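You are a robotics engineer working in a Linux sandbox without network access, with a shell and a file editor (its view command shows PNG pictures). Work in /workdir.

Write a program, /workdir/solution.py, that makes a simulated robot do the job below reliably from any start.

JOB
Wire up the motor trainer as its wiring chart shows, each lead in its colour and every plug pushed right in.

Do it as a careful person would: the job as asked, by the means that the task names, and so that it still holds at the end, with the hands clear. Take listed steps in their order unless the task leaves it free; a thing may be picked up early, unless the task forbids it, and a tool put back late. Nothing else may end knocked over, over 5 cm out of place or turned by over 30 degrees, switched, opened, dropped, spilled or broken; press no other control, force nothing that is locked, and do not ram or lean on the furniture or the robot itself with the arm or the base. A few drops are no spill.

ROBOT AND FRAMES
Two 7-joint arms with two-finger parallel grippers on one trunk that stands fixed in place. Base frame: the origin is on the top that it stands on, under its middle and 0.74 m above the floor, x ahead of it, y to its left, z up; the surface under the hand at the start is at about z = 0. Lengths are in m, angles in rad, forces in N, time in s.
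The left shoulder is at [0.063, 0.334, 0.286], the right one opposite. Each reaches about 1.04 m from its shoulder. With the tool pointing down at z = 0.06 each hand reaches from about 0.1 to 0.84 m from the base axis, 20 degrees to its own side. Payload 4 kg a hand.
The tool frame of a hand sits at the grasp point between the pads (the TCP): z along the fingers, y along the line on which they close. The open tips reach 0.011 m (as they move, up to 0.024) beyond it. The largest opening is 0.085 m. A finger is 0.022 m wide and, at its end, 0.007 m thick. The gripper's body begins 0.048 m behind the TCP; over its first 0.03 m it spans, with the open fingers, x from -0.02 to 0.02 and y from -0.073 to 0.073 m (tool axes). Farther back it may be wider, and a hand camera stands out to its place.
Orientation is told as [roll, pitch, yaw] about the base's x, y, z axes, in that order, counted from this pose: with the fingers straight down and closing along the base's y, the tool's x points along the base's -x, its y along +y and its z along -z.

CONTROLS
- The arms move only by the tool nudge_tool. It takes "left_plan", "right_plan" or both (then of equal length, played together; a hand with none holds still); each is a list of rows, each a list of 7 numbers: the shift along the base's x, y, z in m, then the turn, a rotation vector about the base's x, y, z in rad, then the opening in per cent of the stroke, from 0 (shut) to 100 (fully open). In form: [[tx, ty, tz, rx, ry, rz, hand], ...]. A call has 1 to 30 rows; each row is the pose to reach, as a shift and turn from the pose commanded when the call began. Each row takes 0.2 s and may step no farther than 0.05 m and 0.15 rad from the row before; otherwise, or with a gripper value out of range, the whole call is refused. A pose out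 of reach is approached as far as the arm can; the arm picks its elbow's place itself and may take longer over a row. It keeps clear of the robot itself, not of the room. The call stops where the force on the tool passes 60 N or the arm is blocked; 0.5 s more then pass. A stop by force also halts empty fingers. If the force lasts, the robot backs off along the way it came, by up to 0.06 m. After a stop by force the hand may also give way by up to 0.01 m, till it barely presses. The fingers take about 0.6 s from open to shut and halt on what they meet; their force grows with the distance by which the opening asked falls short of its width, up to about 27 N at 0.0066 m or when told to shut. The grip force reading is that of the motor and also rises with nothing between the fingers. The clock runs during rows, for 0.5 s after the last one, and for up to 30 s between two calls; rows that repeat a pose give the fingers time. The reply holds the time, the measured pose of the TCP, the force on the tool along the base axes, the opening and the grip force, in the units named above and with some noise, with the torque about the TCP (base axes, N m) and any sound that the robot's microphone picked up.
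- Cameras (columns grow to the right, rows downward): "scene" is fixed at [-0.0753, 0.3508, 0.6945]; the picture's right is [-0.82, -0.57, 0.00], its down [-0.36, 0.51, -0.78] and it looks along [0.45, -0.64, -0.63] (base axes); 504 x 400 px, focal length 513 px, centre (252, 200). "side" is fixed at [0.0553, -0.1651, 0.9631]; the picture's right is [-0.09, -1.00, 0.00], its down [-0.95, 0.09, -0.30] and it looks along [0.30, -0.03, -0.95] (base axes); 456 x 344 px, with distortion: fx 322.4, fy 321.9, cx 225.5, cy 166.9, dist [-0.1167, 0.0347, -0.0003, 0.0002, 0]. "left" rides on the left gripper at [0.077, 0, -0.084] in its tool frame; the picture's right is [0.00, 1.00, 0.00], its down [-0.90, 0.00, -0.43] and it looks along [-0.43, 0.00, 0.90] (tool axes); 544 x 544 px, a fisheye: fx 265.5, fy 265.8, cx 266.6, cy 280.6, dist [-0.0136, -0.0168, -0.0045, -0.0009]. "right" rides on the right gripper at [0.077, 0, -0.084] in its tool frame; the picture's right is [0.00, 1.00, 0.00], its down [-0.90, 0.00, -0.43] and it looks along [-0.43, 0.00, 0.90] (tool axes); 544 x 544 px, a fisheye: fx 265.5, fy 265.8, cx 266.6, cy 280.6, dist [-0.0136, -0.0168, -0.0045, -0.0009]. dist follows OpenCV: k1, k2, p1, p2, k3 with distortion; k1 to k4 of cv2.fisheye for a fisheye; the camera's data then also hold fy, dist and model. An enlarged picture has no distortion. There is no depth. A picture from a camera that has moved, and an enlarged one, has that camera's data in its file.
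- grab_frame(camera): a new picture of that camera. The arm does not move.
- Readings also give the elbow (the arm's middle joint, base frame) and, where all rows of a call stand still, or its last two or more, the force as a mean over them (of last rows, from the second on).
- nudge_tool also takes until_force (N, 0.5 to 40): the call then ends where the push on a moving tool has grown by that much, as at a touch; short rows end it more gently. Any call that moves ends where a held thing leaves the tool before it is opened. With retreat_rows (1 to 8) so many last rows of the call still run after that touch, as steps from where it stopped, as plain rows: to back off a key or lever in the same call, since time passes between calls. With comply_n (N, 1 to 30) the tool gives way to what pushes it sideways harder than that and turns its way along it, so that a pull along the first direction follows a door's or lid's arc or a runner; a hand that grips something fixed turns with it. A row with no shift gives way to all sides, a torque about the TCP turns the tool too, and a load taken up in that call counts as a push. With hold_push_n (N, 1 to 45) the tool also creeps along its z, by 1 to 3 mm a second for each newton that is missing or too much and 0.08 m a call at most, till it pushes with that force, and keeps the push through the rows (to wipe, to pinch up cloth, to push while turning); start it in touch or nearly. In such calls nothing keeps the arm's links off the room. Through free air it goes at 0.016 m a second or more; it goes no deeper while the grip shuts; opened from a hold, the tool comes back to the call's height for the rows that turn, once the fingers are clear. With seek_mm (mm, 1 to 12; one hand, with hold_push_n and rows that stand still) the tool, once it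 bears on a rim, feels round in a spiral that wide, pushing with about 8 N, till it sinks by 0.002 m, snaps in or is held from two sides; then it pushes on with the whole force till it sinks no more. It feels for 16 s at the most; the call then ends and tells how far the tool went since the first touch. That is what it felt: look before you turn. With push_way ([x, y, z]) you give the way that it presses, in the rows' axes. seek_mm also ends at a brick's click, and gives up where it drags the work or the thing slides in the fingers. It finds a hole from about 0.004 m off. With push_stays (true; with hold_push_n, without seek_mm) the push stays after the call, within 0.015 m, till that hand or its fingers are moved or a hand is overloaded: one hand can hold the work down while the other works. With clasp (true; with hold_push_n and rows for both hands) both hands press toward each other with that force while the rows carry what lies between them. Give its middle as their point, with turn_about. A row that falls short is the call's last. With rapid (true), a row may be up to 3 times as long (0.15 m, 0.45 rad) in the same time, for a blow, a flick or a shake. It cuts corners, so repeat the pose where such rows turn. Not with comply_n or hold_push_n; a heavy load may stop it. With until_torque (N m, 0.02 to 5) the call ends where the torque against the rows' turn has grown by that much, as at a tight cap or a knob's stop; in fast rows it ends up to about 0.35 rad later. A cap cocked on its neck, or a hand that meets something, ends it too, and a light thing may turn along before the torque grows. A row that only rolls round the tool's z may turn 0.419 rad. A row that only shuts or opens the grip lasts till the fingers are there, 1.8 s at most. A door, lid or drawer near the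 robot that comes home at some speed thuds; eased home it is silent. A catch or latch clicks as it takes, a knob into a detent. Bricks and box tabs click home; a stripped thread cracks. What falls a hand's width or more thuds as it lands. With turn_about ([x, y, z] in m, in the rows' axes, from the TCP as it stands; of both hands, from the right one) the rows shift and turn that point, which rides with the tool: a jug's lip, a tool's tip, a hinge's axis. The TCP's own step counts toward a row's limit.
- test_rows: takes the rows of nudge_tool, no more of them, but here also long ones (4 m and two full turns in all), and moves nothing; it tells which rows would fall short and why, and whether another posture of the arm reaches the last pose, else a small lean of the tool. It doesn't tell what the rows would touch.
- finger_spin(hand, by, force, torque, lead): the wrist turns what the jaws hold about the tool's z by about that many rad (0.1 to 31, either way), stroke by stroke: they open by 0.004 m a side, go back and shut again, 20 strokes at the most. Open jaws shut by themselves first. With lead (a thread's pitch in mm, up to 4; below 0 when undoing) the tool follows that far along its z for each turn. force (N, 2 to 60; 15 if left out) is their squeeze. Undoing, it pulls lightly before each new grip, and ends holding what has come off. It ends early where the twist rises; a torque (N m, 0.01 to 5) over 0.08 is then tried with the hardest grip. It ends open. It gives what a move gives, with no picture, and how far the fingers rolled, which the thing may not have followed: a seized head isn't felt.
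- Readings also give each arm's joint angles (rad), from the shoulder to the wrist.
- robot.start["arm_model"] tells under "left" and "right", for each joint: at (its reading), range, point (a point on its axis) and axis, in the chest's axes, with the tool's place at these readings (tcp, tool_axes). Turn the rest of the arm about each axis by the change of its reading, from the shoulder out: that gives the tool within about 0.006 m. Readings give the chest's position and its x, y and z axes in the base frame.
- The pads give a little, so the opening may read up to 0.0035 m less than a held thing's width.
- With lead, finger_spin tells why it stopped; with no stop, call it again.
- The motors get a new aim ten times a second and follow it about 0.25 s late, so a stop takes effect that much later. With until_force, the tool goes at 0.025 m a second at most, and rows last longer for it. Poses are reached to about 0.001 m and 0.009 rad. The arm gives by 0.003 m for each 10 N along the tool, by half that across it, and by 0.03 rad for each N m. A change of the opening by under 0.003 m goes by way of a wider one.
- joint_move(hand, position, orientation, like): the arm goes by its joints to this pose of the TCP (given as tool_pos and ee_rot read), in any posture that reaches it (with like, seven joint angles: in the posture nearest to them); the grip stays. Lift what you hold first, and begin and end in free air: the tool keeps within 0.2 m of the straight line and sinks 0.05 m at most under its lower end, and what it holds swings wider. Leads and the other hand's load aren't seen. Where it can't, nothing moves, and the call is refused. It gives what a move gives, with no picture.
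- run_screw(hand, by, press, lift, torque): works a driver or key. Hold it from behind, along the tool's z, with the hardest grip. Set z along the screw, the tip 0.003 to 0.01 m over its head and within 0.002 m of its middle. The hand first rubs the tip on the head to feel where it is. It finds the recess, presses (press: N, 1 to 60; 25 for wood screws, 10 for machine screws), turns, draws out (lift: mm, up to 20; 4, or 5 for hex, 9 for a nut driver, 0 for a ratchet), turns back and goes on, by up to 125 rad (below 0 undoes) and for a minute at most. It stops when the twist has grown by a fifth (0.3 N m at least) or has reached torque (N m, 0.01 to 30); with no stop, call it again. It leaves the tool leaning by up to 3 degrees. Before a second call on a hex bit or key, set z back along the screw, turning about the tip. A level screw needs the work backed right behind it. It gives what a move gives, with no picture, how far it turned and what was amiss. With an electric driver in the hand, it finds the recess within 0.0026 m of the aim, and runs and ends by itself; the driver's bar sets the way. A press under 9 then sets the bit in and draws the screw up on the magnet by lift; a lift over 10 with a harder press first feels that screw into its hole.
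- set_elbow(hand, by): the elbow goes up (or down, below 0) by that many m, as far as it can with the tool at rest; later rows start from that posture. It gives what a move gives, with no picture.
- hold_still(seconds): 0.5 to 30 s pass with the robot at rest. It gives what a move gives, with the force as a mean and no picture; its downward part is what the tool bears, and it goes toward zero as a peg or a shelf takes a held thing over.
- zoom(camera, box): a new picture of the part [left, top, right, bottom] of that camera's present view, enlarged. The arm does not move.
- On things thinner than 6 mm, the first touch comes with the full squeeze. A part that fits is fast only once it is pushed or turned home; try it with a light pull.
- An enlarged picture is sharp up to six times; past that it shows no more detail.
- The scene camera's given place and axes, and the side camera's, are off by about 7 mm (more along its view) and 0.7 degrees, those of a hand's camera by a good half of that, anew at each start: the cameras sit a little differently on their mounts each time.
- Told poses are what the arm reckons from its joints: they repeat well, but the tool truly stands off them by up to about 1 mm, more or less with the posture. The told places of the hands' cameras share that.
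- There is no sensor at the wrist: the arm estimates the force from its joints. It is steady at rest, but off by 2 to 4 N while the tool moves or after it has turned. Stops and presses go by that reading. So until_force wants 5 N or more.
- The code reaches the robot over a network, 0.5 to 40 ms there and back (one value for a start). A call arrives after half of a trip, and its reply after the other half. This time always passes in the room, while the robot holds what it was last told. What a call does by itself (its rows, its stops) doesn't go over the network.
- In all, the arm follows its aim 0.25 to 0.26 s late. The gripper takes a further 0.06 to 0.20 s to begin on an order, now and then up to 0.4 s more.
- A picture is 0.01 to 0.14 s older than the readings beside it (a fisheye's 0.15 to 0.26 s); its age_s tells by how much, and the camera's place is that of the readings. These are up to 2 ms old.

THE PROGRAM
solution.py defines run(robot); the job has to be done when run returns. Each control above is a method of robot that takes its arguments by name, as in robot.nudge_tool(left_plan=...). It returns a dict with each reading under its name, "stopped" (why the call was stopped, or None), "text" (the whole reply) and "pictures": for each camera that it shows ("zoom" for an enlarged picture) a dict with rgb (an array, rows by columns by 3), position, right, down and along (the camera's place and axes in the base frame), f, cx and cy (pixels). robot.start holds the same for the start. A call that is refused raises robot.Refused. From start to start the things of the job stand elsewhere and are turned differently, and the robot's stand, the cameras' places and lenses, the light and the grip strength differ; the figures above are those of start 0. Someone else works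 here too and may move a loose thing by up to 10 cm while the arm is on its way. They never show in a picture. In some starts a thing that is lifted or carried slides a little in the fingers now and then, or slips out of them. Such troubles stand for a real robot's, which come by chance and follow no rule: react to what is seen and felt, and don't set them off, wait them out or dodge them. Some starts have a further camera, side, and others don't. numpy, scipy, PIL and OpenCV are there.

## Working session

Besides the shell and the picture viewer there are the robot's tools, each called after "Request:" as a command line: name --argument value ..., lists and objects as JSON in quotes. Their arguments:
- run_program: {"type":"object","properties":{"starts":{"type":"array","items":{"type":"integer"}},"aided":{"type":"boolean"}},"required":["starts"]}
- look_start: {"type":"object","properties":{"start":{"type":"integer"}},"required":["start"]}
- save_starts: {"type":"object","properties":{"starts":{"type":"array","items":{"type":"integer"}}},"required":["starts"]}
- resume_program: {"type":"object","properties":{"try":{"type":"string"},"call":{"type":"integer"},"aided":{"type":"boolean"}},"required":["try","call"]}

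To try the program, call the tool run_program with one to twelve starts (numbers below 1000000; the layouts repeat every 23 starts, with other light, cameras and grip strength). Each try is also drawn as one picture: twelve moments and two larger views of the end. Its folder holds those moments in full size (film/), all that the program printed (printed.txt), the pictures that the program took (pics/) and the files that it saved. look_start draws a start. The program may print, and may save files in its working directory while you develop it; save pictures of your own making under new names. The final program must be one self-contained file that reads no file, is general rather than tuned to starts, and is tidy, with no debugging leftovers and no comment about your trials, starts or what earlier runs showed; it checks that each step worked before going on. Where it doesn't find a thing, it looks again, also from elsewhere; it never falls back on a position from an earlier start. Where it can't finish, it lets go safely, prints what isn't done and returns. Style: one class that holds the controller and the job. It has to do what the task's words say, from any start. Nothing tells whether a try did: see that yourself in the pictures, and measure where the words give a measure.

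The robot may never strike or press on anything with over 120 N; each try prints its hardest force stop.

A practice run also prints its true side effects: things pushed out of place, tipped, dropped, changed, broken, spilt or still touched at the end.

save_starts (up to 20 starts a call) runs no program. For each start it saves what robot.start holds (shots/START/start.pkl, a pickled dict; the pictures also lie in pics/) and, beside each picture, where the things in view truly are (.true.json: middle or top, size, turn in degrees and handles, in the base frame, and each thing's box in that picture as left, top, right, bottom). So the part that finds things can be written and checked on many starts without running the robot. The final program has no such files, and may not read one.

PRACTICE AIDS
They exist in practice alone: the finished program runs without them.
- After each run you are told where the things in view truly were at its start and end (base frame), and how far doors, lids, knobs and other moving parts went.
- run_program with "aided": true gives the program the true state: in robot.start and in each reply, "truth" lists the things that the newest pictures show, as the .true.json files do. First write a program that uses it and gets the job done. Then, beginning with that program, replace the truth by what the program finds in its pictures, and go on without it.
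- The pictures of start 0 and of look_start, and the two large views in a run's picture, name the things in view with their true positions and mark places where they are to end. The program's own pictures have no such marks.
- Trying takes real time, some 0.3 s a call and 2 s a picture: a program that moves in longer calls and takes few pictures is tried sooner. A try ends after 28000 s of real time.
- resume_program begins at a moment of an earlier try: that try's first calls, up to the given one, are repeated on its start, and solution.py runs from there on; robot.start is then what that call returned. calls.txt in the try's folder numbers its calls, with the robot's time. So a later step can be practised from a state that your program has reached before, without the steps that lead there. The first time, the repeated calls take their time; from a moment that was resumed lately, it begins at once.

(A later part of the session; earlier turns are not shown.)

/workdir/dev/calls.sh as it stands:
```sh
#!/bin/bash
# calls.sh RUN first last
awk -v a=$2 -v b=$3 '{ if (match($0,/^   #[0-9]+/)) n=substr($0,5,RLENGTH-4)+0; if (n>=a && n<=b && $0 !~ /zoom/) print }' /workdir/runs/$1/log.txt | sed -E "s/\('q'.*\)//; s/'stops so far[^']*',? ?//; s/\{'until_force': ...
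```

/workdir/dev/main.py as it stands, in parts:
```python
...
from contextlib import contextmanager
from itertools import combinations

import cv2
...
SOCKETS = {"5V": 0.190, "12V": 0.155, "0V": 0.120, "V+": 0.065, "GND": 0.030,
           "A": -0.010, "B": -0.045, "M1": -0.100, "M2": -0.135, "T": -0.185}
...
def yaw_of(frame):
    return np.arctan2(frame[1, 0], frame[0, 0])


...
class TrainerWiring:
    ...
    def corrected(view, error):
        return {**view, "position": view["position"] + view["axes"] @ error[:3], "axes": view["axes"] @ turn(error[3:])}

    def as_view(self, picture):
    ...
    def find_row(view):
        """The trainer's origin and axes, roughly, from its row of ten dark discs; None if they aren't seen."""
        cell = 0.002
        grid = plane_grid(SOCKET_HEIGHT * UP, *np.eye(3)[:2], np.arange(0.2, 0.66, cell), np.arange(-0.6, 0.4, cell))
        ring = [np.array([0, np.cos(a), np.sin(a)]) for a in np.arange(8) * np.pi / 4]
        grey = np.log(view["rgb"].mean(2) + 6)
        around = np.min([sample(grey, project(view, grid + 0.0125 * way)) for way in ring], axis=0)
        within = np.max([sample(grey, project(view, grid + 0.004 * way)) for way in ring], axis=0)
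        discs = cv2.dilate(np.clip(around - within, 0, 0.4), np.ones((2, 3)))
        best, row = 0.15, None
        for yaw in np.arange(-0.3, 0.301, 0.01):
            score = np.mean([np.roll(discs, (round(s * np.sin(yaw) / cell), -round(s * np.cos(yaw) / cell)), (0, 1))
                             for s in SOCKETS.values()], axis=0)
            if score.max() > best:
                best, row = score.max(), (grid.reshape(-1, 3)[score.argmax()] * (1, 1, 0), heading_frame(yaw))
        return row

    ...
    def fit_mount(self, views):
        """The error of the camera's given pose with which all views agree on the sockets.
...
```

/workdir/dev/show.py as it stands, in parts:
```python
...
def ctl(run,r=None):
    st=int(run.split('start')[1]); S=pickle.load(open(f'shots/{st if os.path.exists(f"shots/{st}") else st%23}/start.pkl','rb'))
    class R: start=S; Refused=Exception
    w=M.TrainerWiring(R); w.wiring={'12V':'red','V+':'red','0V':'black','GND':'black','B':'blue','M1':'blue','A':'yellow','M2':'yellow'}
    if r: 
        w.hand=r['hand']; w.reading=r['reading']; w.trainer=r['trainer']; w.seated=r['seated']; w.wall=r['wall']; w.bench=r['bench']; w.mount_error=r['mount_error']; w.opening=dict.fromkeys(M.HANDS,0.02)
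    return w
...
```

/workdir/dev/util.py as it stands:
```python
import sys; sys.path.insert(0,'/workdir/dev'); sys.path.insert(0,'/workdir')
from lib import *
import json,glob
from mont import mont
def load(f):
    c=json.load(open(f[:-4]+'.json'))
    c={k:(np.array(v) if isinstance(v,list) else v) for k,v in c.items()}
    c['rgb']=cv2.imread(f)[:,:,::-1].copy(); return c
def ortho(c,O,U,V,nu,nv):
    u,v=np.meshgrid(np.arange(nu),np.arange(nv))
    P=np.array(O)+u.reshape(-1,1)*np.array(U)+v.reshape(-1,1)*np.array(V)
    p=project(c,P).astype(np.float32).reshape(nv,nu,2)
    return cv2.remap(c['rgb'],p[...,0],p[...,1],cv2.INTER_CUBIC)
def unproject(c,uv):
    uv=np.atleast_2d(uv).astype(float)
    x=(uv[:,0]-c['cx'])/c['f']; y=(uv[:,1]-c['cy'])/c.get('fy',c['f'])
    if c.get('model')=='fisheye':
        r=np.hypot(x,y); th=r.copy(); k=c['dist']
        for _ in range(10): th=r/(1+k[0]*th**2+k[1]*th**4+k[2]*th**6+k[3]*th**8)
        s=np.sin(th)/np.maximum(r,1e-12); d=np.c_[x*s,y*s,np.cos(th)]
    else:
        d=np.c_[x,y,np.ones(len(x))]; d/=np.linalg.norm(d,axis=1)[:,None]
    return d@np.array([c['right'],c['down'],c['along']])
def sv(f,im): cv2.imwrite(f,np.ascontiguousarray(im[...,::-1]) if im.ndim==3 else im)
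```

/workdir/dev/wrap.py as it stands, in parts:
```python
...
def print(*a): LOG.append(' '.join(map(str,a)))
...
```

Request:
run_program --starts '[850062,320418,385485,314093,196425,463620,740839,863938,944478,381477,242274,860891]'

```text
start 850062: the program ran to its end; ended at 414 s after 259 calls; force stops 0; side effects: none; picture: runs/044_start850062/film.png
truly, at the start (base frame, m): black lead middle [0.25, 0.038, 0.003]; black plug middle [0.343, 0.076, 0.006], turned -83.0 degrees; black plug middle [0.349, 0.022, 0.006], turned -83.0 degrees; red lead middle [0.171, -0.056, 0.003]; red plug middle [0.265, -0.02, 0.006], turned -85.0 degrees; red plug middle [0.27, -0.074, 0.006], turned -85.0 degrees; blue lead middle [0.231, -0.177, 0.003]; blue plug middle [0.327, -0.148, 0.006], turned -88.0 degrees; blue plug middle [0.328, -0.202, 0.006], turned -88.0 degrees; yellow lead middle [0.167, -0.238, 0.003]; yellow plug middle [0.268, -0.239, 0.006], turned -106.0 degrees; yellow plug middle [0.253, -0.291, 0.006], turned -106.0 degrees; wiring chart middle [0.598, -0.056, 0.133], turned -89.0 degrees; training arm turntable middle [0.325, 0.284, 0.079], turned to 40.0 degrees (shut -60.0, open 60.0); blue upper arm middle [0.298, 0.317, 0.131], turned to 43.0 degrees (shut 30.0, open 120.0); green forearm middle [0.267, 0.354, 0.163], turned to -96.0 degrees (shut -105.0, open 20.0)
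truly, at the end (base frame, m): black lead middle [0.288, -0.026, 0.021]; black plug middle [0.382, 0.025, 0.036], turned -89.0 degrees; black plug middle [0.382, -0.065, 0.036], turned -90.0 degrees; red lead middle [0.288, 0.014, 0.02]; red plug middle [0.382, 0.06, 0.036], turned -90.0 degrees; red plug middle [0.382, -0.03, 0.036], turned -90.0 degrees; blue lead middle [0.287, -0.167, 0.019]; blue plug middle [0.382, -0.14, 0.036], turned -90.0 degrees; blue plug middle [0.382, -0.195, 0.036], turned -90.0 degrees; yellow lead middle [0.29, -0.167, 0.022]; yellow plug middle [0.382, -0.105, 0.036], turned -90.0 degrees; yellow plug middle [0.382, -0.23, 0.036], turned -90.0 degrees
truly, parts that move: training arm turntable turns from -60 (shut) to 60 (open) degrees: 40 at the start, 40 to 40 on the way, 40 at the end; blue upper arm turns from 30 (shut) to 120 (open) degrees: 43 at the start, 43 to 43 on the way, 43 at the end; green forearm turns from -105 (shut) to 20 (open) degrees: -96 at the start, -96 to -96 on the way, -96 at the end; orange claw turns from -80 (shut) to 80 (open) degrees: 45 at the start, 45 to 45 on the way, 45 at the end
all eight plugs are in | seeks 0 pops 0 refused 0 leant 0

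start 320418: the program ran to its end; ended at 521 s after 300 calls; force stops 0; side effects: none; picture: runs/044_start320418/film.png
truly, at the start (base frame, m): black lead middle [0.25, 0.038, 0.003]; black plug middle [0.343, 0.076, 0.006], turned -83.0 degrees; black plug middle [0.349, 0.022, 0.006], turned -83.0 degrees; red lead middle [0.171, -0.056, 0.003]; red plug middle [0.265, -0.02, 0.006], turned -85.0 degrees; red plug middle [0.27, -0.074, 0.006], turned -85.0 degrees; blue lead middle [0.231, -0.177, 0.003]; blue plug middle [0.327, -0.148, 0.006], turned -88.0 degrees; blue plug middle [0.328, -0.202, 0.006], turned -88.0 degrees; yellow lead middle [0.167, -0.238, 0.003]; yellow plug middle [0.268, -0.239, 0.006], turned -106.0 degrees; yellow plug middle [0.253, -0.291, 0.006], turned -106.0 degrees; wiring chart middle [0.598, -0.056, 0.133], turned -89.0 degrees; training arm turntable middle [0.325, 0.284, 0.079], turned to 40.0 degrees (shut -60.0, open 60.0); blue upper arm middle [0.298, 0.317, 0.131], turned to 43.0 degrees (shut 30.0, open 120.0); green forearm middle [0.267, 0.354, 0.163], turned to -96.0 degrees (shut -105.0, open 20.0)
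truly, at the end (base frame, m): black lead middle [0.289, -0.027, 0.02]; black plug middle [0.382, 0.025, 0.036], turned -89.0 degrees; black plug middle [0.382, -0.065, 0.036], turned -90.0 degrees; red lead middle [0.288, 0.014, 0.019]; red plug middle [0.382, 0.06, 0.036], turned -90.0 degrees; red plug middle [0.382, -0.03, 0.036], turned -90.0 degrees; blue lead middle [0.287, -0.167, 0.02]; blue plug middle [0.382, -0.14, 0.036], turned -90.0 degrees; blue plug middle [0.382, -0.195, 0.036], turned -90.0 degrees; yellow lead middle [0.29, -0.167, 0.023]; yellow plug middle [0.382, -0.105, 0.036], turned -90.0 degrees; yellow plug middle [0.382, -0.23, 0.036], turned -90.0 degrees
truly, parts that move: training arm turntable turns from -60 (shut) to 60 (open) degrees: 40 at the start, 40 to 40 on the way, 40 at the end; blue upper arm turns from 30 (shut) to 120 (open) degrees: 43 at the start, 43 to 43 on the way, 43 at the end; green forearm turns from -105 (shut) to 20 (open) degrees: -96 at the start, -96 to -96 on the way, -96 at the end; orange claw turns from -80 (shut) to 80 (open) degrees: 45 at the start, 45 to 45 on the way, 45 at the end
setback: the right camera's views of the sockets don't agree
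setback: the right camera's views of the sockets don't agree
setback: the right camera's views of the sockets don't agree
all eight plugs are in | seeks 0 pops 0 refused 0 leant 0

start 385485: the program ran to its end; ended at 407 s after 257 calls; force stops 0; side effects: none; picture: runs/044_start385485/film.png
truly, at the start (base frame, m): black lead middle [0.25, 0.038, 0.003]; black plug middle [0.343, 0.076, 0.006], turned -83.0 degrees; black plug middle [0.349, 0.022, 0.006], turned -83.0 degrees; red lead middle [0.171, -0.056, 0.003]; red plug middle [0.265, -0.02, 0.006], turned -85.0 degrees; red plug middle [0.27, -0.074, 0.006], turned -85.0 degrees; blue lead middle [0.231, -0.177, 0.003]; blue plug middle [0.327, -0.148, 0.006], turned -88.0 degrees; blue plug middle [0.328, -0.202, 0.006], turned -88.0 degrees; yellow lead middle [0.167, -0.238, 0.003]; yellow plug middle [0.268, -0.239, 0.006], turned -106.0 degrees; yellow plug middle [0.253, -0.291, 0.006], turned -106.0 degrees; wiring chart middle [0.598, -0.056, 0.133], turned -89.0 degrees; training arm turntable middle [0.325, 0.284, 0.079], turned to 40.0 degrees (shut -60.0, open 60.0); blue upper arm middle [0.298, 0.317, 0.131], turned to 43.0 degrees (shut 30.0, open 120.0); green forearm middle [0.267, 0.354, 0.163], turned to -96.0 degrees (shut -105.0, open 20.0)
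truly, at the end (base frame, m): black lead middle [0.29, -0.028, 0.02]; black plug middle [0.382, 0.025, 0.036], turned -90.0 degrees; black plug middle [0.382, -0.065, 0.036], turned -90.0 degrees; red lead middle [0.288, 0.013, 0.019]; red plug middle [0.382, 0.06, 0.036], turned -90.0 degrees; red plug middle [0.382, -0.03, 0.036], turned -90.0 degrees; blue lead middle [0.287, -0.167, 0.019]; blue plug middle [0.382, -0.14, 0.036], turned -90.0 degrees; blue plug middle [0.382, -0.195, 0.036], turned -90.0 degrees; yellow lead middle [0.29, -0.167, 0.022]; yellow plug middle [0.382, -0.105, 0.036], turned -90.0 degrees; yellow plug middle [0.382, -0.23, 0.036], turned -90.0 degrees
truly, parts that move: training arm turntable turns from -60 (shut) to 60 (open) degrees: 40 at the start, 40 to 40 on the way, 40 at the end; blue upper arm turns from 30 (shut) to 120 (open) degrees: 43 at the start, 43 to 43 on the way, 43 at the end; green forearm turns from -105 (shut) to 20 (open) degrees: -96 at the start, -96 to -96 on the way, -96 at the end; orange claw turns from -80 (shut) to 80 (open) degrees: 45 at the start, 45 to 45 on the way, 45 at the end
all eight plugs are in | seeks 0 pops 0 refused 0 leant 0

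start 314093: the program ran to its end; ended at 416 s after 257 calls; force stops 0; side effects: none; picture: runs/044_start314093/film.png
truly, at the start (base frame, m): black lead middle [0.25, 0.038, 0.003]; black plug middle [0.343, 0.076, 0.006], turned -83.0 degrees; black plug middle [0.349, 0.022, 0.006], turned -83.0 degrees; red lead middle [0.171, -0.056, 0.003]; red plug middle [0.265, -0.02, 0.006], turned -85.0 degrees; red plug middle [0.27, -0.074, 0.006], turned -85.0 degrees; blue lead middle [0.231, -0.177, 0.003]; blue plug middle [0.327, -0.148, 0.006], turned -88.0 degrees; blue plug middle [0.328, -0.202, 0.006], turned -88.0 degrees; yellow lead middle [0.167, -0.238, 0.003]; yellow plug middle [0.268, -0.239, 0.006], turned -106.0 degrees; yellow plug middle [0.253, -0.291, 0.006], turned -106.0 degrees; wiring chart middle [0.598, -0.056, 0.133], turned -89.0 degrees; blue upper arm middle [0.298, 0.317, 0.131], turned to 43.0 degrees (shut 30.0, open 120.0); training arm turntable middle [0.325, 0.284, 0.079], turned to 40.0 degrees (shut -60.0, open 60.0); green forearm middle [0.267, 0.354, 0.163], turned to -96.0 degrees (shut -105.0, open 20.0)
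truly, at the end (base frame, m): black lead middle [0.288, -0.026, 0.021]; black plug middle [0.382, 0.025, 0.036], turned -89.0 degrees; black plug middle [0.382, -0.065, 0.036], turned -90.0 degrees; red lead middle [0.288, 0.014, 0.019]; red plug middle [0.382, 0.06, 0.036], turned -90.0 degrees; red plug middle [0.382, -0.03, 0.036], turned -90.0 degrees; blue lead middle [0.287, -0.167, 0.02]; blue plug middle [0.382, -0.14, 0.036], turned -90.0 degrees; blue plug middle [0.382, -0.195, 0.036], turned -90.0 degrees; yellow lead middle [0.29, -0.167, 0.023]; yellow plug middle [0.382, -0.105, 0.036], turned -90.0 degrees; yellow plug middle [0.382, -0.23, 0.036], turned -90.0 degrees
truly, parts that move: blue upper arm turns from 30 (shut) to 120 (open) degrees: 43 at the start, 43 to 43 on the way, 43 at the end; training arm turntable turns from -60 (shut) to 60 (open) degrees: 40 at the start, 40 to 40 on the way, 40 at the end; green forearm turns from -105 (shut) to 20 (open) degrees: -96 at the start, -96 to -96 on the way, -96 at the end; orange claw turns from -80 (shut) to 80 (open) degrees: 45 at the start, 45 to 45 on the way, 45 at the end
all eight plugs are in | seeks 0 pops 0 refused 0 leant 0

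start 196425: the program ran to its end; ended at 430 s after 277 calls; force stops 0; side effects: none; picture: runs/044_start196425/film.png
truly, at the start (base frame, m): black lead middle [0.25, 0.038, 0.003]; black plug middle [0.343, 0.076, 0.006], turned -83.0 degrees; black plug middle [0.349, 0.022, 0.006], turned -83.0 degrees; red lead middle [0.171, -0.056, 0.003]; red plug middle [0.265, -0.02, 0.006], turned -85.0 degrees; red plug middle [0.27, -0.074, 0.006], turned -85.0 degrees; blue lead middle [0.231, -0.177, 0.003]; blue plug middle [0.327, -0.148, 0.006], turned -88.0 degrees; blue plug middle [0.328, -0.202, 0.006], turned -88.0 degrees; yellow lead middle [0.167, -0.238, 0.003]; yellow plug middle [0.268, -0.239, 0.006], turned -106.0 degrees; yellow plug middle [0.253, -0.291, 0.006], turned -106.0 degrees; wiring chart middle [0.598, -0.056, 0.133], turned -89.0 degrees; blue upper arm middle [0.298, 0.317, 0.131], turned to 43.0 degrees (shut 30.0, open 120.0); training arm turntable middle [0.325, 0.284, 0.079], turned to 40.0 degrees (shut -60.0, open 60.0); green forearm middle [0.267, 0.354, 0.163], turned to -96.0 degrees (shut -105.0, open 20.0)
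truly, at the end (base frame, m): black lead middle [0.289, -0.027, 0.02]; black plug middle [0.382, 0.025, 0.036], turned -90.0 degrees; black plug middle [0.382, -0.065, 0.036], turned -90.0 degrees; red lead middle [0.288, 0.014, 0.019]; red plug middle [0.382, 0.06, 0.036], turned -90.0 degrees; red plug middle [0.382, -0.03, 0.036], turned -90.0 degrees; blue lead middle [0.287, -0.168, 0.02]; blue plug middle [0.382, -0.14, 0.036], turned -90.0 degrees; blue plug middle [0.382, -0.195, 0.036], turned -90.0 degrees; yellow lead middle [0.29, -0.167, 0.022]; yellow plug middle [0.382, -0.105, 0.036], turned -90.0 degrees; yellow plug middle [0.382, -0.23, 0.036], turned -90.0 degrees
truly, parts that move: blue upper arm turns from 30 (shut) to 120 (open) degrees: 43 at the start, 43 to 43 on the way, 43 at the end; training arm turntable turns from -60 (shut) to 60 (open) degrees: 40 at the start, 40 to 40 on the way, 40 at the end; green forearm turns from -105 (shut) to 20 (open) degrees: -96 at the start, -96 to -96 on the way, -96 at the end
the black plug in 0V gets another push
all eight plugs are in | seeks 0 pops 0 refused 0 leant 0

start 463620: the program ran to its end; ended at 406 s after 253 calls; force stops 0; side effects: none; picture: runs/044_start463620/film.png
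truly, at the start (base frame, m): black lead middle [0.152, 0.036, 0.004]; black plug middle [0.249, 0.062, 0.006], turned -89.0 degrees; black plug middle [0.25, 0.009, 0.006], turned -91.0 degrees; red lead middle [0.225, 0.016, 0.003]; red plug middle [0.324, 0.029, 0.006], turned -98.0 degrees; red plug middle [0.317, -0.025, 0.006], turned -98.0 degrees; blue lead middle [0.229, -0.071, 0.003]; blue plug middle [0.329, -0.061, 0.006], turned -100.0 degrees; blue plug middle [0.32, -0.114, 0.006], turned -100.0 degrees; yellow lead middle [0.231, -0.196, 0.003]; yellow plug middle [0.329, -0.22, 0.006], turned -120.0 degrees; yellow plug middle [0.302, -0.267, 0.006], turned -120.0 degrees; wiring chart middle [0.597, -0.095, 0.133], turned -90.0 degrees; blue upper arm middle [0.298, 0.318, 0.131], turned to 43.0 degrees (shut 30.0, open 120.0); training arm turntable middle [0.325, 0.284, 0.079], turned to 40.0 degrees (shut -60.0, open 60.0); green forearm middle [0.267, 0.354, 0.163], turned to -96.0 degrees (shut -105.0, open 20.0)
truly, at the end (base frame, m): black lead middle [0.288, -0.018, 0.02]; black plug middle [0.382, 0.025, 0.036], turned -90.0 degrees; black plug middle [0.382, -0.065, 0.036], turned -90.0 degrees; red lead middle [0.288, 0.016, 0.02]; red plug middle [0.382, 0.06, 0.036], turned -90.0 degrees; red plug middle [0.382, -0.03, 0.036], turned -90.0 degrees; blue lead middle [0.287, -0.167, 0.02]; blue plug middle [0.382, -0.14, 0.036], turned -91.0 degrees; blue plug middle [0.382, -0.195, 0.036], turned -90.0 degrees; yellow lead middle [0.291, -0.167, 0.019]; yellow plug middle [0.382, -0.105, 0.036], turned -90.0 degrees; yellow plug middle [0.382, -0.23, 0.036], turned -90.0 degrees
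truly, parts that move: blue upper arm turns from 30 (shut) to 120 (open) degrees: 43 at the start, 43 to 43 on the way, 43 at the end; training arm turntable turns from -60 (shut) to 60 (open) degrees: 40 at the start, 40 to 40 on the way, 40 at the end; green forearm turns from -105 (shut) to 20 (open) degrees: -96 at the start, -96 to -96 on the way, -96 at the end
all eight plugs are in | seeks 0 pops 0 refused 0 leant 0

start 740839: the program ran to its end; ended at 409 s after 261 calls; force stops 0; side effects: none; picture: runs/044_start740839/film.png
truly, at the start (base frame, m): black lead middle [0.152, 0.036, 0.004]; black plug middle [0.249, 0.062, 0.006], turned -89.0 degrees; black plug middle [0.25, 0.009, 0.006], turned -91.0 degrees; red lead middle [0.225, 0.016, 0.003]; red plug middle [0.324, 0.029, 0.006], turned -98.0 degrees; red plug middle [0.317, -0.025, 0.006], turned -98.0 degrees; blue lead middle [0.229, -0.071, 0.003]; blue plug middle [0.329, -0.061, 0.006], turned -100.0 degrees; blue plug middle [0.32, -0.114, 0.006], turned -100.0 degrees; yellow lead middle [0.231, -0.196, 0.003]; yellow plug middle [0.329, -0.22, 0.006], turned -120.0 degrees; yellow plug middle [0.302, -0.267, 0.006], turned -120.0 degrees; wiring chart middle [0.597, -0.095, 0.133], turned -90.0 degrees; blue upper arm middle [0.298, 0.318, 0.131], turned to 43.0 degrees (shut 30.0, open 120.0); training arm turntable middle [0.325, 0.284, 0.079], turned to 40.0 degrees (shut -60.0, open 60.0); green forearm middle [0.267, 0.354, 0.163], turned to -96.0 degrees (shut -105.0, open 20.0)
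truly, at the end (base frame, m): black lead middle [0.288, -0.019, 0.019]; black plug middle [0.382, 0.025, 0.036], turned -90.0 degrees; black plug middle [0.382, -0.065, 0.036], turned -90.0 degrees; red lead middle [0.288, 0.02, 0.02]; red plug middle [0.382, 0.06, 0.036], turned -90.0 degrees; red plug middle [0.382, -0.03, 0.036], turned -90.0 degrees; blue lead middle [0.287, -0.168, 0.021]; blue plug middle [0.382, -0.14, 0.036], turned -90.0 degrees; blue plug middle [0.382, -0.195, 0.036], turned -90.0 degrees; yellow lead middle [0.291, -0.167, 0.019]; yellow plug middle [0.382, -0.105, 0.036], turned -90.0 degrees; yellow plug middle [0.382, -0.23, 0.036], turned -90.0 degrees
truly, parts that move: blue upper arm turns from 30 (shut) to 120 (open) degrees: 43 at the start, 43 to 43 on the way, 43 at the end; training arm turntable turns from -60 (shut) to 60 (open) degrees: 40 at the start, 40 to 40 on the way, 40 at the end; green forearm turns from -105 (shut) to 20 (open) degrees: -96 at the start, -96 to -96 on the way, -96 at the end; orange claw turns from -80 (shut) to 80 (open) degrees: 45 at the start, 45 to 45 on the way, 45 at the end
all eight plugs are in | seeks 0 pops 0 refused 0 leant 0

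start 863938: the program ran to its end; ended at 413 s after 252 calls; force stops 0; side effects: none; picture: runs/044_start863938/film.png
truly, at the start (base frame, m): black lead middle [0.251, 0.04, 0.003]; black plug middle [0.318, 0.115, 0.006], turned -57.0 degrees; black plug middle [0.347, 0.069, 0.006], turned -57.0 degrees; red lead middle [0.203, -0.014, 0.004]; red plug middle [0.298, 0.018, 0.006], turned -86.0 degrees; red plug middle [0.301, -0.036, 0.006], turned -87.0 degrees; blue lead middle [0.223, -0.085, 0.003]; blue plug middle [0.323, -0.094, 0.006], turned -111.0 degrees; blue plug middle [0.303, -0.145, 0.006], turned -111.0 degrees; yellow lead middle [0.19, -0.288, 0.003]; yellow plug middle [0.28, -0.244, 0.006], turned -79.0 degrees; yellow plug middle [0.29, -0.297, 0.006], turned -79.0 degrees; wiring chart middle [0.599, -0.099, 0.133], turned -90.0 degrees; training arm turntable middle [0.325, 0.284, 0.079], turned to 40.0 degrees (shut -60.0, open 60.0); blue upper arm middle [0.298, 0.317, 0.131], turned to 43.0 degrees (shut 30.0, open 120.0)
truly, at the end (base frame, m): black lead middle [0.288, -0.02, 0.022]; black plug middle [0.382, 0.025, 0.036], turned -90.0 degrees; black plug middle [0.382, -0.065, 0.036], turned -90.0 degrees; red lead middle [0.288, 0.015, 0.02]; red plug middle [0.382, 0.06, 0.036], turned -90.0 degrees; red plug middle [0.382, -0.03, 0.036], turned -90.0 degrees; blue lead middle [0.287, -0.168, 0.021]; blue plug middle [0.382, -0.14, 0.036], turned -90.0 degrees; blue plug middle [0.382, -0.195, 0.036], turned -90.0 degrees; yellow lead middle [0.291, -0.167, 0.019]; yellow plug middle [0.382, -0.105, 0.036], turned -90.0 degrees; yellow plug middle [0.382, -0.23, 0.036], turned -90.0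 degrees
truly, parts that move: training arm turntable turns from -60 (shut) to 60 (open) degrees: 40 at the start, 40 to 40 on the way, 40 at the end; blue upper arm turns from 30 (shut) to 120 (open) degrees: 43 at the start, 43 to 43 on the way, 43 at the end; green forearm turns from -105 (shut) to 20 (open) degrees: -96 at the start, -96 to -96 on the way, -96 at the end; orange claw turns from -80 (shut) to 80 (open) degrees: 45 at the start, 45 to 45 on the way, 45 at the end
all eight plugs are in | seeks 0 pops 0 refused 0 leant 0

start 944478: the program ran to its end; ended at 429 s after 271 calls; force stops 0; side effects: none; picture: runs/044_start944478/film.png
truly, at the start (base frame, m): black lead middle [0.284, 0.08, 0.003]; black plug middle [0.384, 0.074, 0.006], turned -109.0 degrees; black plug middle [0.366, 0.023, 0.006], turned -109.0 degrees; red lead middle [0.274, -0.053, 0.003]; red plug middle [0.369, -0.02, 0.006], turned -86.0 degrees; red plug middle [0.372, -0.074, 0.006], turned -86.0 degrees; blue lead middle [0.241, -0.117, 0.003]; blue plug middle [0.341, -0.123, 0.006], turned -109.0 degrees; blue plug middle [0.323, -0.174, 0.006], turned -110.0 degrees; yellow lead middle [0.29, -0.254, 0.003]; yellow plug middle [0.39, -0.24, 0.006], turned -98.0 degrees; yellow plug middle [0.382, -0.294, 0.006], turned -98.0 degrees; blue upper arm middle [0.348, 0.317, 0.131], turned to 43.0 degrees (shut 30.0, open 120.0); training arm turntable middle [0.375, 0.284, 0.079], turned to 40.0 degrees (shut -60.0, open 60.0); green forearm middle [0.317, 0.354, 0.163], turned to -96.0 degrees (shut -105.0, open 20.0); wiring chart middle [0.647, -0.095, 0.133], turned -90.0 degrees
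truly, at the end (base frame, m): black lead middle [0.34, -0.006, 0.02]; black plug middle [0.432, 0.025, 0.036], turned -90.0 degrees; black plug middle [0.432, -0.065, 0.036], turned -90.0 degrees; red lead middle [0.338, 0.008, 0.021]; red plug middle [0.432, 0.06, 0.036], turned -90.0 degrees; red plug middle [0.432, -0.03, 0.036], turned -90.0 degrees; blue lead middle [0.337, -0.168, 0.021]; blue plug middle [0.432, -0.14, 0.036], turned -90.0 degrees; blue plug middle [0.432, -0.195, 0.036], turned -90.0 degrees; yellow lead middle [0.341, -0.167, 0.02]; yellow plug middle [0.432, -0.105, 0.036], turned -90.0 degrees; yellow plug middle [0.432, -0.23, 0.036], turned -90.0 degrees
truly, parts that move: blue upper arm turns from 30 (shut) to 120 (open) degrees: 43 at the start, 43 to 43 on the way, 43 at the end; training arm turntable turns from -60 (shut) to 60 (open) degrees: 40 at the start, 40 to 40 on the way, 40 at the end; green forearm turns from -105 (shut) to 20 (open) degrees: -96 at the start, -96 to -96 on the way, -96 at the end; orange claw turns from -80 (shut) to 80 (open) degrees: 45 at the start, 45 to 45 on the way, 45 at the end
setback: the red plug had to be set aside first
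all eight plugs are in | seeks 0 pops 0 refused 0 leant 0

start 381477: the program ran to its end; ended at 401 s after 254 calls; force stops 0; side effects: none; picture: runs/044_start381477/film.png
truly, at the start (base frame, m): black lead middle [0.162, 0.055, 0.003]; black plug middle [0.261, 0.072, 0.006], turned -96.0 degrees; black plug middle [0.256, 0.018, 0.006], turned -96.0 degrees; red lead middle [0.19, -0.033, 0.003]; red plug middle [0.289, -0.017, 0.006], turned -96.0 degrees; red plug middle [0.284, -0.07, 0.006], turned -96.0 degrees; blue lead middle [0.118, -0.117, 0.003]; blue plug middle [0.214, -0.088, 0.006], turned -88.0 degrees; blue plug middle [0.215, -0.142, 0.006], turned -88.0 degrees; yellow lead middle [0.178, -0.175, 0.003]; yellow plug middle [0.282, -0.189, 0.006], turned -126.0 degrees; yellow plug middle [0.25, -0.233, 0.006], turned -126.0 degrees; wiring chart middle [0.55, -0.075, 0.133], turned -89.0 degrees
truly, at the end (base frame, m): black lead middle [0.239, -0.01, 0.02]; black plug middle [0.332, 0.025, 0.036], turned -90.0 degrees; black plug middle [0.332, -0.065, 0.036], turned -90.0 degrees; red lead middle [0.24, 0.003, 0.019]; red plug middle [0.332, 0.06, 0.036], turned -90.0 degrees; red plug middle [0.332, -0.03, 0.036], turned -90.0 degrees; blue lead middle [0.237, -0.167, 0.022]; blue plug middle [0.332, -0.14, 0.036], turned -90.0 degrees; blue plug middle [0.332, -0.195, 0.036], turned -90.0 degrees; yellow lead middle [0.243, -0.179, 0.019]; yellow plug middle [0.332, -0.105, 0.036], turned -90.0 degrees; yellow plug middle [0.332, -0.23, 0.036], turned -90.0 degrees
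truly, parts that move: training arm turntable turns from -60 (shut) to 60 (open) degrees: 40 at the start, 40 to 40 on the way, 40 at the end; blue upper arm turns from 30 (shut) to 120 (open) degrees: 43 at the start, 43 to 43 on the way, 43 at the end; green forearm turns from -105 (shut) to 20 (open) degrees: -96 at the start, -96 to -96 on the way, -96 at the end
all eight plugs are in | seeks 0 pops 0 refused 0 leant 0

start 242274: the program ran to its end; ended at 428 s after 274 calls; force stops 0; side effects: none; picture: runs/044_start242274/film.png
truly, at the start (base frame, m): black lead middle [0.202, 0.107, 0.003]; black plug middle [0.303, 0.111, 0.006], turned -104.0 degrees; black plug middle [0.29, 0.058, 0.006], turned -104.0 degrees; red lead middle [0.193, -0.017, 0.003]; red plug middle [0.288, 0.015, 0.006], turned -87.0 degrees; red plug middle [0.291, -0.039, 0.006], turned -87.0 degrees; blue lead middle [0.194, -0.104, 0.003]; blue plug middle [0.294, -0.108, 0.006], turned -108.0 degrees; blue plug middle [0.278, -0.159, 0.006], turned -108.0 degrees; yellow lead middle [0.186, -0.283, 0.003]; yellow plug middle [0.267, -0.223, 0.006], turned -69.0 degrees; yellow plug middle [0.286, -0.274, 0.006], turned -69.0 degrees; wiring chart middle [0.604, -0.107, 0.133], turned -90.0 degrees; training arm turntable middle [0.325, 0.284, 0.079], turned to 40.0 degrees (shut -60.0, open 60.0); blue upper arm middle [0.298, 0.317, 0.131], turned to 43.0 degrees (shut 30.0, open 120.0)
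truly, at the end (base frame, m): black lead middle [0.289, -0.011, 0.021]; black plug middle [0.382, 0.025, 0.036], turned -90.0 degrees; black plug middle [0.382, -0.065, 0.036], turned -90.0 degrees; red lead middle [0.29, 0.003, 0.02]; red plug middle [0.382, 0.06, 0.036], turned -90.0 degrees; red plug middle [0.382, -0.03, 0.036], turned -90.0 degrees; blue lead middle [0.287, -0.168, 0.021]; blue plug middle [0.382, -0.14, 0.036], turned -91.0 degrees; blue plug middle [0.382, -0.195, 0.036], turned -90.0 degrees; yellow lead middle [0.291, -0.167, 0.019]; yellow plug middle [0.382, -0.105, 0.036], turned -90.0 degrees; yellow plug middle [0.382, -0.23, 0.036], turned -90.0 degrees
truly, parts that move: training arm turntable turns from -60 (shut) to 60 (open) degrees: 40 at the start, 40 to 40 on the way, 40 at the end; blue upper arm turns from 30 (shut) to 120 (open) degrees: 43 at the start, 43 to 43 on the way, 43 at the end; green forearm turns from -105 (shut) to 20 (open) degrees: -96 at the start, -96 to -96 on the way, -96 at the end
all eight plugs are in | seeks 0 pops 0 refused 0 leant 0

start 860891: the program ran to its end; ended at 414 s after 254 calls; force stops 0; side effects: none; picture: runs/044_start860891/film.png
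truly, at the start (base frame, m): black lead middle [0.189, 0.043, 0.003]; black plug middle [0.274, 0.096, 0.006], turned -73.0 degrees; black plug middle [0.29, 0.044, 0.006], turned -73.0 degrees; red lead middle [0.249, -0.055, 0.003]; red plug middle [0.348, -0.037, 0.006], turned -95.0 degrees; red plug middle [0.343, -0.091, 0.006], turned -95.0 degrees; blue lead middle [0.215, -0.134, 0.003]; blue plug middle [0.316, -0.134, 0.006], turned -105.0 degrees; blue plug middle [0.301, -0.186, 0.006], turned -105.0 degrees; yellow lead middle [0.199, -0.264, 0.003]; yellow plug middle [0.3, -0.272, 0.006], turned -110.0 degrees; yellow plug middle [0.281, -0.322, 0.006], turned -110.0 degrees; wiring chart middle [0.597, -0.095, 0.133], turned -90.0 degrees; blue upper arm middle [0.298, 0.318, 0.131], turned to 43.0 degrees (shut 30.0, open 120.0); training arm turntable middle [0.325, 0.284, 0.079], turned to 40.0 degrees (shut -60.0, open 60.0); green forearm middle [0.267, 0.354, 0.163], turned to -96.0 degrees (shut -105.0, open 20.0)
truly, at the end (base frame, m): black lead middle [0.289, -0.011, 0.021]; black plug middle [0.382, 0.025, 0.036], turned -90.0 degrees; black plug middle [0.382, -0.065, 0.036], turned -90.0 degrees; red lead middle [0.29, 0.003, 0.02]; red plug middle [0.382, 0.06, 0.036], turned -90.0 degrees; red plug middle [0.382, -0.03, 0.036], turned -90.0 degrees; blue lead middle [0.287, -0.167, 0.02]; blue plug middle [0.382, -0.14, 0.036], turned -90.0 degrees; blue plug middle [0.382, -0.195, 0.036], turned -90.0 degrees; yellow lead middle [0.29, -0.167, 0.023]; yellow plug middle [0.382, -0.105, 0.036], turned -90.0 degrees; yellow plug middle [0.382, -0.23, 0.036], turned -90.0 degrees
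truly, parts that move: blue upper arm turns from 30 (shut) to 120 (open) degrees: 43 at the start, 43 to 43 on the way, 43 at the end; training arm turntable turns from -60 (shut) to 60 (open) degrees: 40 at the start, 40 to 40 on the way, 40 at the end; green forearm turns from -105 (shut) to 20 (open) degrees: -96 at the start, -96 to -96 on the way, -96 at the end
all eight plugs are in | seeks 0 pops 0 refused 0 leant 0
```

```bash
cd /workdir; grep -n "CAL\|coarse\|setback\|wall" runs/044_start320418/log.txt | cut -c1-160; dev/calls.sh 044_start320418 20 48 | cut -c1-120; ls runs/044_start320418/pics | head -40 | tr '\n' ' '; sed -n '/def find_disc/,/def fit_mount/p' dev/main.py | tail -32
```

```text
2:wall -0.452
17:coarse [400.0, -92.0, 0.0] 2.7755575615628914e-16
31:CAL left [395.0, -94.2, 0.2] 0.0013 [-2.9, -7.1, 4.7, -6.9, -2.7, 4.5]
32:coarse [400.0, -92.0, 0.0] 2.7755575615628914e-16
48:setback: the right camera's views of the sockets don't agree
50:coarse [400.0, -92.0, 0.0] 2.7755575615628914e-16
64:setback: the right camera's views of the sockets don't agree
66:coarse [400.0, -92.0, 0.0] 2.7755575615628914e-16
80:setback: the right camera's views of the sockets don't agree
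82:coarse [400.0, -92.0, 0.0] 2.7755575615628914e-16
96:CAL right [395.7, -95.2, 0.1] 0.0016 [4.8, -1.3, 14.4, -5.5, -5.4, -5.5]
   #20 l t=25.9 [0.3498, -0.072, 0.1352] [-0.002, -0.15, 0.698] F [-0.6, 1.1, 0.1] w 0.0851   
   #21 grab_frame
   #22 joint l t=29.4 [0.3551, -0.0322, 0.1348] [0.0, -0.101, -0.349] F [-1.5, 0.0, -1.1] w 0.0851   
   #23 l t=30.3 [0.3551, -0.0323, 0.1348] [0.002, -0.101, -0.349] F [-1.7, 0.1, -1.4] w 0.0851   
   #24 grab_frame
   #25 l t=31.9 [0.3551, -0.0323, 0.1347] [0.002, -0.101, -0.349] F [-1.6, 0.5, -1.0] w 0.0201   
CAL left [395.0, -94.2, 0.2] 0.0013 [-2.9, -7.1, 4.7, -6.9, -2.7, 4.5]
coarse [400.0, -92.0, 0.0] 2.7755575615628914e-16
   #26 joint l t=37.2 [0.3542, -0.0324, 0.3007] [-0.018, -0.099, -0.169] F [-0.5, 0.0, -1.1] w 0.0201   
   #27 joint l t=39.9 [0.5045, 0.2842, 0.7387] [-0.689, -0.929, 0.702] F [-6.1, -1.2, 0.6] w 0.0201   
   #28 joint r t=56.3 [0.32, -0.1719, 0.2199] [-0.002, 0.004, 0.004] F [1.0, 0.5, 0.2] w 0.0851   
   #29 r t=57.2 [0.3199, -0.172, 0.22] [0.0, 0.004, 0.004] F [1.0, 0.4, 0.0] w 0.0851   
   #30 grab_frame
   #31 joint r t=61.7 [0.3402, -0.1322, 0.1351] [-0.003, -0.351, 0.002] F [0.3, -0.1, -0.7] w 0.0851   
   #32 r t=62.6 [0.3401, -0.1324, 0.135] [-0.003, -0.351, 0.002] F [0.2, -0.3, -0.6] w 0.0851   
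   #33 grab_frame
   #34 joint r t=74.9 [0.35, -0.2125, 0.1348] [-0.003, -0.15, 0.702] F [-0.1, 2.4, 0.9] w 0.0851   
   #35 r t=75.8 [0.35, -0.2125, 0.1348] [-0.003, -0.15, 0.702] F [0.1, 2.3, 0.9] w 0.0851   
   #36 grab_frame
   #37 joint r t=89.7 [0.3551, -0.1714, 0.1348] [0.004, -0.099, -0.351] F [1.2, 1.4, 0.6] w 0.0851   
   #38 r t=90.6 [0.355, -0.1714, 0.1348] [0.004, -0.099, -0.351] F [1.2, 1.2, 0.6] w 0.0851   
   #39 grab_frame
   #40 r t=92.2 [0.355, -0.1714, 0.1348] [0.004, -0.099, -0.351] F [1.4, 1.4, 0.3] w 0.0195   
setback: the right camera's views of the sockets don't agree
   #41 r t=95.4 [0.3546, -0.1722, 0.1405] [0.004, -0.099, -0.351] F [1.2, 1.5, -0.3] w 0.0195   
coarse [400.0, -92.0, 0.0] 2.7755575615628914e-16
   #42 joint r t=97.5 [0.3199, -0.1323, 0.2201] [-0.003, 0.002, -0.003] F [0.5, 0.0, 1.0] w 0.0195   
   #43 r t=99.0 [0.3199, -0.1323, 0.22] [-0.003, 0.002, -0.003] F [0.6, 0.2, 0.9] w 0.0851   
   #44 grab_frame
   #45 joint r t=102.4 [0.3401, -0.0916, 0.1351] [0.0, -0.346, -0.004] F [0.2, 0.4, 0.2] w 0.0851   
   #46 r t=103.3 [0.3401, -0.0916, 0.1351] [0.0, -0.346, -0.004] F [0.1, 0.5, 0.2] w 0.0851   
   #47 grab_frame
   #48 joint r t=115.7 [0.3496, -0.1716, 0.135] [-0.003, -0.15, 0.702] F [0.5, 3.0, 1.7] w 0.0851   
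000_left.json 000_left.png 000_right.json 000_right.png 000_scene.json 000_scene.png 000_side.json 000_side.png 001_right.json 001_right.png 007_left.json 007_left.png 011_left.json 011_left.png 014_left.json 014_left.png 018_left.json 018_left.png 021_left.json 021_left.png 025_left.json 025_left.png 029_left.json 029_left.png 037_right.json 037_right.png 041_right.json 041_right.png 045_right.json 045_right.png 049_right.json 049_right.png 055_right.json 055_right.png 059_right.json 059_right.png 063_right.json 063_right.png 067_right.json 067_right.png         dark, light = profile[:, :4].mean(1), profile[:, -4:].mean(1)
        rim = radii[0] + 0.25 * np.clip((light[:, None] - profile) / np.maximum(light - dark, 1)[:, None], 0, 1).sum(1)
        good = (light > 1.4 * dark + 2) & ~map_coordinates(hidden, spokes, order=0).any(1)
        design, fit = np.c_[ways, np.ones(48)], np.zeros(3)
        for tolerance in (6, 3, 2):
            used = good & (np.abs(rim - radius - design @ fit) < tolerance)
            fit = np.linalg.solve(design[used].T @ design[used] + np.diag([0.01, 0.01, 2]),
                                  design[used].T @ (rim[used] - radius))
        rise, across = (middle + fit[:2] - reach) * cell
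        return guess + rise * up + across * side, used.mean()

    def calibrate(self, hand, shift):
        """Fit the trainer's place and the camera's seat on the hand to views of the sockets."""
        self.use(hand)
        middle = (0.06 if hand == "left" else -0.08) + shift
        views = []
        for x, y, z, yaw, pitch in ((-0.08, 0.0, 0.22, 0.0, 0.0), (-0.06, 0.04, 0.135, 0.0, -0.35),
                                    (-0.05, -0.04, 0.135, 0.7, -0.15), (-0.045, 0.0, 0.135, -0.35, -0.1)):
            pose = self.at(x, middle + y, z), self.facing(yaw, pitch) @ DOWN
            joints = self.best_posture(hand, [pose])[1]
            if joints is not None:
                self.travel(pose, joints)
                self.move(opening=STROKE, settle=1)
                views.append(self.look())
        if len(views) < 3:
            raise Setback(f"the {hand} hand can't look at the sockets from enough sides")
        self.move(opening=READY_OPENING, settle=1)
        self.note_bench(views[0])
        self.mount_error[hand] = self.fit_mount(views)
        self.ready.append(hand)

    def fit_mount(self, views):
```

```bash
cd /workdir; cat > dev/t46.py <<'E'
"""calibration offline, from the recorded pictures"""
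from show import *
import json
from PIL import Image
def calsets(run):
    rec,log=pickle.load(open(run+'/rec.pkl','rb')); sets=[]; cur=[]; last=None
    pics=sorted(glob.glob(run+'/pics/*.json')); pics=[p for p in pics if not os.path.basename(p).startswith('000') and 'zoom' not in p]
    grabs=[]
    for n,name,kw,r in log:
        if 't' in r: last=r
        if name=='grab_frame': grabs.append((n,kw['camera'],last))
    assert len(grabs)==len(pics),(len(grabs),len(pics))
    for (n,h,rd),p in zip(grabs,pics):
        z=rd[h+'_tool_pos'][2]
        if abs(z-0.22)<0.004: cur=[]; sets.append((h,cur))
        if abs(z-0.22)<0.004 or abs(z-0.135)<0.004:
            j=json.load(open(p)); j=j.get('camera',j) if isinstance(j.get('camera'),dict) else j
            j['rgb']=np.array(Image.open(p[:-4]+'png').convert('RGB')); cur.append((rd,j))
    return rec,sets
def views_of(w,h,cur):
    w.hand=h; w.mount_error={k:np.zeros(6) for k in M.HANDS}; V=[]
    for rd,j in cur: w.reading=rd; V.append(w.as_view(j))
    return V
if __name__=='__main__':
    run='runs/044_start320418'; rec,sets=calsets(run); w=ctl(run,rec[-1]); T=dict(rec[-1]['trainer'])
    for h,cur in sets:
        w.trainer={'left':T['left'],'right':rec[0]['trainer']['right']}; w.ready=['left'] if h=='right' else []
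        V=views_of(w,h,cur); row=w.find_row(V[0]); print(h,'row',row and (np.round(row[0]*1000),round(M.yaw_of(row[1]),2)),[ (lambda r:r and (np.round(r[0][:2]*1000).tolist(),round(float(M.yaw_of(r[1])),2)))(w.find_row(v)) for v in V[1:]])
        try: print(np.round(w.fit_mount(V)*1000,1))
        except M.Setback as e: print(e)
E
python3 dev/t46.py; grep -h "^CAL" runs/0[2-4]*/log.txt | python3 -c "
import sys,re,numpy as np
A=np.array([eval(l[l.rindex('['):]) for l in set(sys.stdin)]); print(len(A),A.std(0).round(1),np.abs(A).max(0))"; grep -l "don't agree" runs/*/printed.txt
```

```text
258 [2.3 2.3 4.5 3.7 3.8 3.9] [ 6.4  8.8 14.4 11.8 12.8 13.1]
runs/044_start320418/printed.txtTraceback (most recent call last):
  File "/workdir/dev/t46.py", line 25, in <module>
    run='runs/044_start320418'; rec,sets=calsets(run); w=ctl(run,rec[-1]); T=dict(rec[-1]['trainer'])
                                         ~~~~~~~^^^^^
  File "/workdir/dev/t46.py", line 14, in calsets
    z=rd[h+'_tool_pos'][2]
      ~~^^^^^^^^^^^^^^^
TypeError: 'NoneType' object is not subscriptable
```

```bash
cd /workdir; sed -i "s/        z=rd\[h+'_tool_pos'\]\[2\]/        if rd is None: continue\n        z=rd[h+'_tool_pos'][2]/" dev/t46.py; python3 dev/t46.py
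```

```text
left row (array([402., -92.,   0.]), np.float64(0.0)) [([404.0, -94.0], 0.0), ([400.0, -88.0], 0.0), ([402.0, -92.0], 0.0)]
[-2.9 -7.1  4.7 -6.9 -2.7  4.4]
right row (array([400.,  76.,   0.]), np.float64(-0.02)) [([396.0, 76.0], 0.0), ([400.0, -96.0], 0.0), ([396.0, 80.0], 0.0)]
the right camera's views of the sockets don't agree
right row (array([400.,  74.,   0.]), np.float64(-0.02)) [([398.0, 72.0], -0.02), ([400.0, -98.0], 0.0), ([396.0, 76.0], 0.0)]
the right camera's views of the sockets don't agree
right row (array([398.,  80.,   0.]), np.float64(0.0)) [([398.0, 78.0], -0.02), ([402.0, -94.0], -0.02), ([398.0, 84.0], 0.0)]
the right camera's views of the sockets don't agree
right row (array([396., -98.,   0.]), np.float64(0.0)) [([394.0, 70.0], 0.0), ([400.0, -100.0], 0.0), ([396.0, 74.0], 0.0)]
[ 4.8 -1.3 14.4 -5.5 -5.4 -5.5]
```

```bash
cd /workdir; python3 - <<'E'
p='dev/main.py'; s=open(p).read()
def rep(a,b):
    global s
    assert s.count(a)==1,(s.count(a),a); s=s.replace(a,b)
rep("from itertools import combinations\n","from itertools import combinations, product\n")
rep('''        for yaw in np.arange(-0.3, 0.301, 0.01):
            score = np.mean([np.roll(discs, (round(s * np.sin(yaw) / cell), -round(s * np.cos(yaw) / cell)), (0, 1))
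                             for s in SOCKETS.values()], axis=0)
''','''        # A camera that sits higher or lower than it is said to sees the row at another scale.
        for yaw, scale in product(np.arange(-0.3, 0.301, 0.01), np.arange(0.92, 1.081, 0.02)):
            score = np.mean([np.roll(discs, (round(s * np.sin(yaw)), -round(s * np.cos(yaw))), (0, 1))
                             for s in np.array(list(SOCKETS.values())) * scale / cell], axis=0)
''')
open(p,'w').write(s)
E
time python3 dev/t46.py
cat > dev/t47.py <<'E'
"""calibration with big made-up mounting errors"""
from t46 import *
import importlib,random,time
O=importlib.import_module('main_042')
rng=np.random.default_rng(int(sys.argv[1])); runs=sorted(glob.glob('runs/044*')+glob.glob('runs/032*')+glob.glob('runs/030*')); bad={'old':0,'new':0}; N=0
t0=time.time()
while time.time()-t0<float(sys.argv[2]):
    run=runs[rng.integers(len(runs))]; rec,sets=calsets(run); w=ctl(run,rec[-1]); T=dict(rec[-1]['trainer']); E=dict(rec[-1]['mount_error'])
    h,cur=sets[rng.integers(2)]
    err=rng.normal(size=6)*np.array([2.3,2.3,4.5,3.8,3.8,3.8])*2e-3; err[2]=rng.choice([-1,1])*rng.uniform(0.008,0.02)
    V=views_of(w,h,cur); V=[w.corrected(w.corrected(v,E[h]),-err) for v in V]; N+=1; res=[]
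    for k,c in (('old',O.TrainerWiring),('new',M.TrainerWiring)):
        w.__class__=c; w.trainer=dict(T); w.ready=['left'] if h=='right' else []
        row=w.find_row(V[0]); d=row and np.round((row[0]-T[h][0])[:2]*1000).tolist()
        try: f=w.fit_mount(V); ok=np.abs(f-err)[:3].max()<0.002 and np.linalg.norm(w.trainer[h][0]-T[h][0])<0.002; r='ok' if ok else 'WRONG %s'%np.round((f-err)*1000,1)
        except M.Setback: r='fail'
        bad[k]+=r!='ok'; res.append((d,r))
    if res[1][1]!='ok': print(run[5:],h,np.round(err*1000).tolist(),res,flush=True)
print(N,bad)
E
(python3 dev/t47.py 1 400 > /tmp/c1.txt 2>&1 &) ; python3 dev/t47.py 2 400; sleep 15; cat /tmp/c1.txt
```

```text
left row (array([402., -94.,   0.]), np.float64(0.0)) [([406.0, -98.0], 0.0), ([400.0, -88.0], 0.0), ([404.0, -96.0], 0.0)]
[-2.9 -7.1  4.7 -7.  -2.7  4.4]
right row (array([398., -94.,   0.]), np.float64(-0.01)) [([396.0, -96.0], -0.02), ([404.0, -90.0], -0.03), ([396.0, -90.0], -0.02)]
[ 4.6 -1.4 14.4 -5.4 -5.6 -5.5]
right row (array([398., -96.,   0.]), np.float64(-0.01)) [([396.0, -98.0], -0.02), ([402.0, -92.0], -0.02), ([396.0, -94.0], -0.02)]
[ 4.7 -1.4 14.5 -5.4 -5.7 -5.5]
right row (array([398., -92.,   0.]), np.float64(-0.01)) [([398.0, -92.0], -0.02), ([404.0, -88.0], -0.03), ([398.0, -86.0], -0.02)]
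[ 4.7 -1.4 14.5 -5.6 -5.8 -5.6]
right row (array([398., -98.,   0.]), np.float64(-0.01)) [([396.0, -100.0], -0.02), ([402.0, -96.0], -0.02), ([396.0, -100.0], -0.01)]
[ 4.7 -1.3 14.4 -5.6 -5.4 -5.5]
Traceback (most recent call last):
  File "/workdir/dev/t47.py", line 15, in <module>
    try: f=w.fit_mount(V); ok=np.abs(f-err)[:3].max()<0.002 and np.linalg.norm(w.trainer[h][0]-T[h][0])<0.002; r='ok' if ok else 'WRONG %s'%np.round((f-err)*1000,1)
           ~~~~~~~~~~~^^^
  File "/workdir/dev/main_042.py", line 741, in fit_mount
    raise Setback(f"the {self.hand} camera's views of the sockets don't agree")
main_042.Setback: the left camera's views of the sockets don't agree
real	0m27.715s
user	0m27.135s
sys	0m1.031s
Traceback (most recent call last):
  File "/workdir/dev/t47.py", line 15, in <module>
    try: f=w.fit_mount(V); ok=np.abs(f-err)[:3].max()<0.002 and np.linalg.norm(w.trainer[h][0]-T[h][0])<0.002; r='ok' if ok else 'WRONG %s'%np.round((f-err)*1000,1)
           ~~~~~~~~~~~^^^
  File "/workdir/dev/main_042.py", line 741, in fit_mount
    raise Setback(f"the {self.hand} camera's views of the sockets don't agree")
main_042.Setback: the left camera's views of the sockets don't agree
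```

```bash
cd /workdir; sed -i 's/except M.Setback: r=/except (M.Setback,O.Setback): r=/' dev/t47.py; (python3 dev/t47.py 1 400 > /tmp/c1.txt 2>&1 &) ; python3 dev/t47.py 2 400; sleep 15; cat /tmp/c1.txt
```

```text
Traceback (most recent call last):
  File "/workdir/dev/t47.py", line 8, in <module>
    run=runs[rng.integers(len(runs))]; rec,sets=calsets(run); w=ctl(run,rec[-1]); T=dict(rec[-1]['trainer']); E=dict(rec[-1]['mount_error'])
                                                ~~~~~~~^^^^^
  File "/workdir/dev/t46.py", line 6, in calsets
    rec,log=pickle.load(open(run+'/rec.pkl','rb')); sets=[]; cur=[]; last=None
                        ~~~~^^^^^^^^^^^^^^^^^^^^^
FileNotFoundError: [Errno 2] No such file or directory: 'runs/030_start245002/rec.pkl'
```

```bash
cd /workdir; cat /tmp/c1.txt | tail -3; pkill -f t47.py; sed -i "s/+glob.glob('runs\/030\*'))/+glob.glob('runs\/039*')+glob.glob('runs\/026*'))/" dev/t47.py; ls runs/026*/rec.pkl runs/032*/rec.pkl | wc -l; (python3 dev/t47.py 1 400 > /tmp/c1.txt 2>&1 &) ; python3 dev/t47.py 2 400; sleep 15; cat /tmp/c1.txt
```

```text
20
77 {'old': 26, 'new': 0}
76 {'old': 25, 'new': 0}
```

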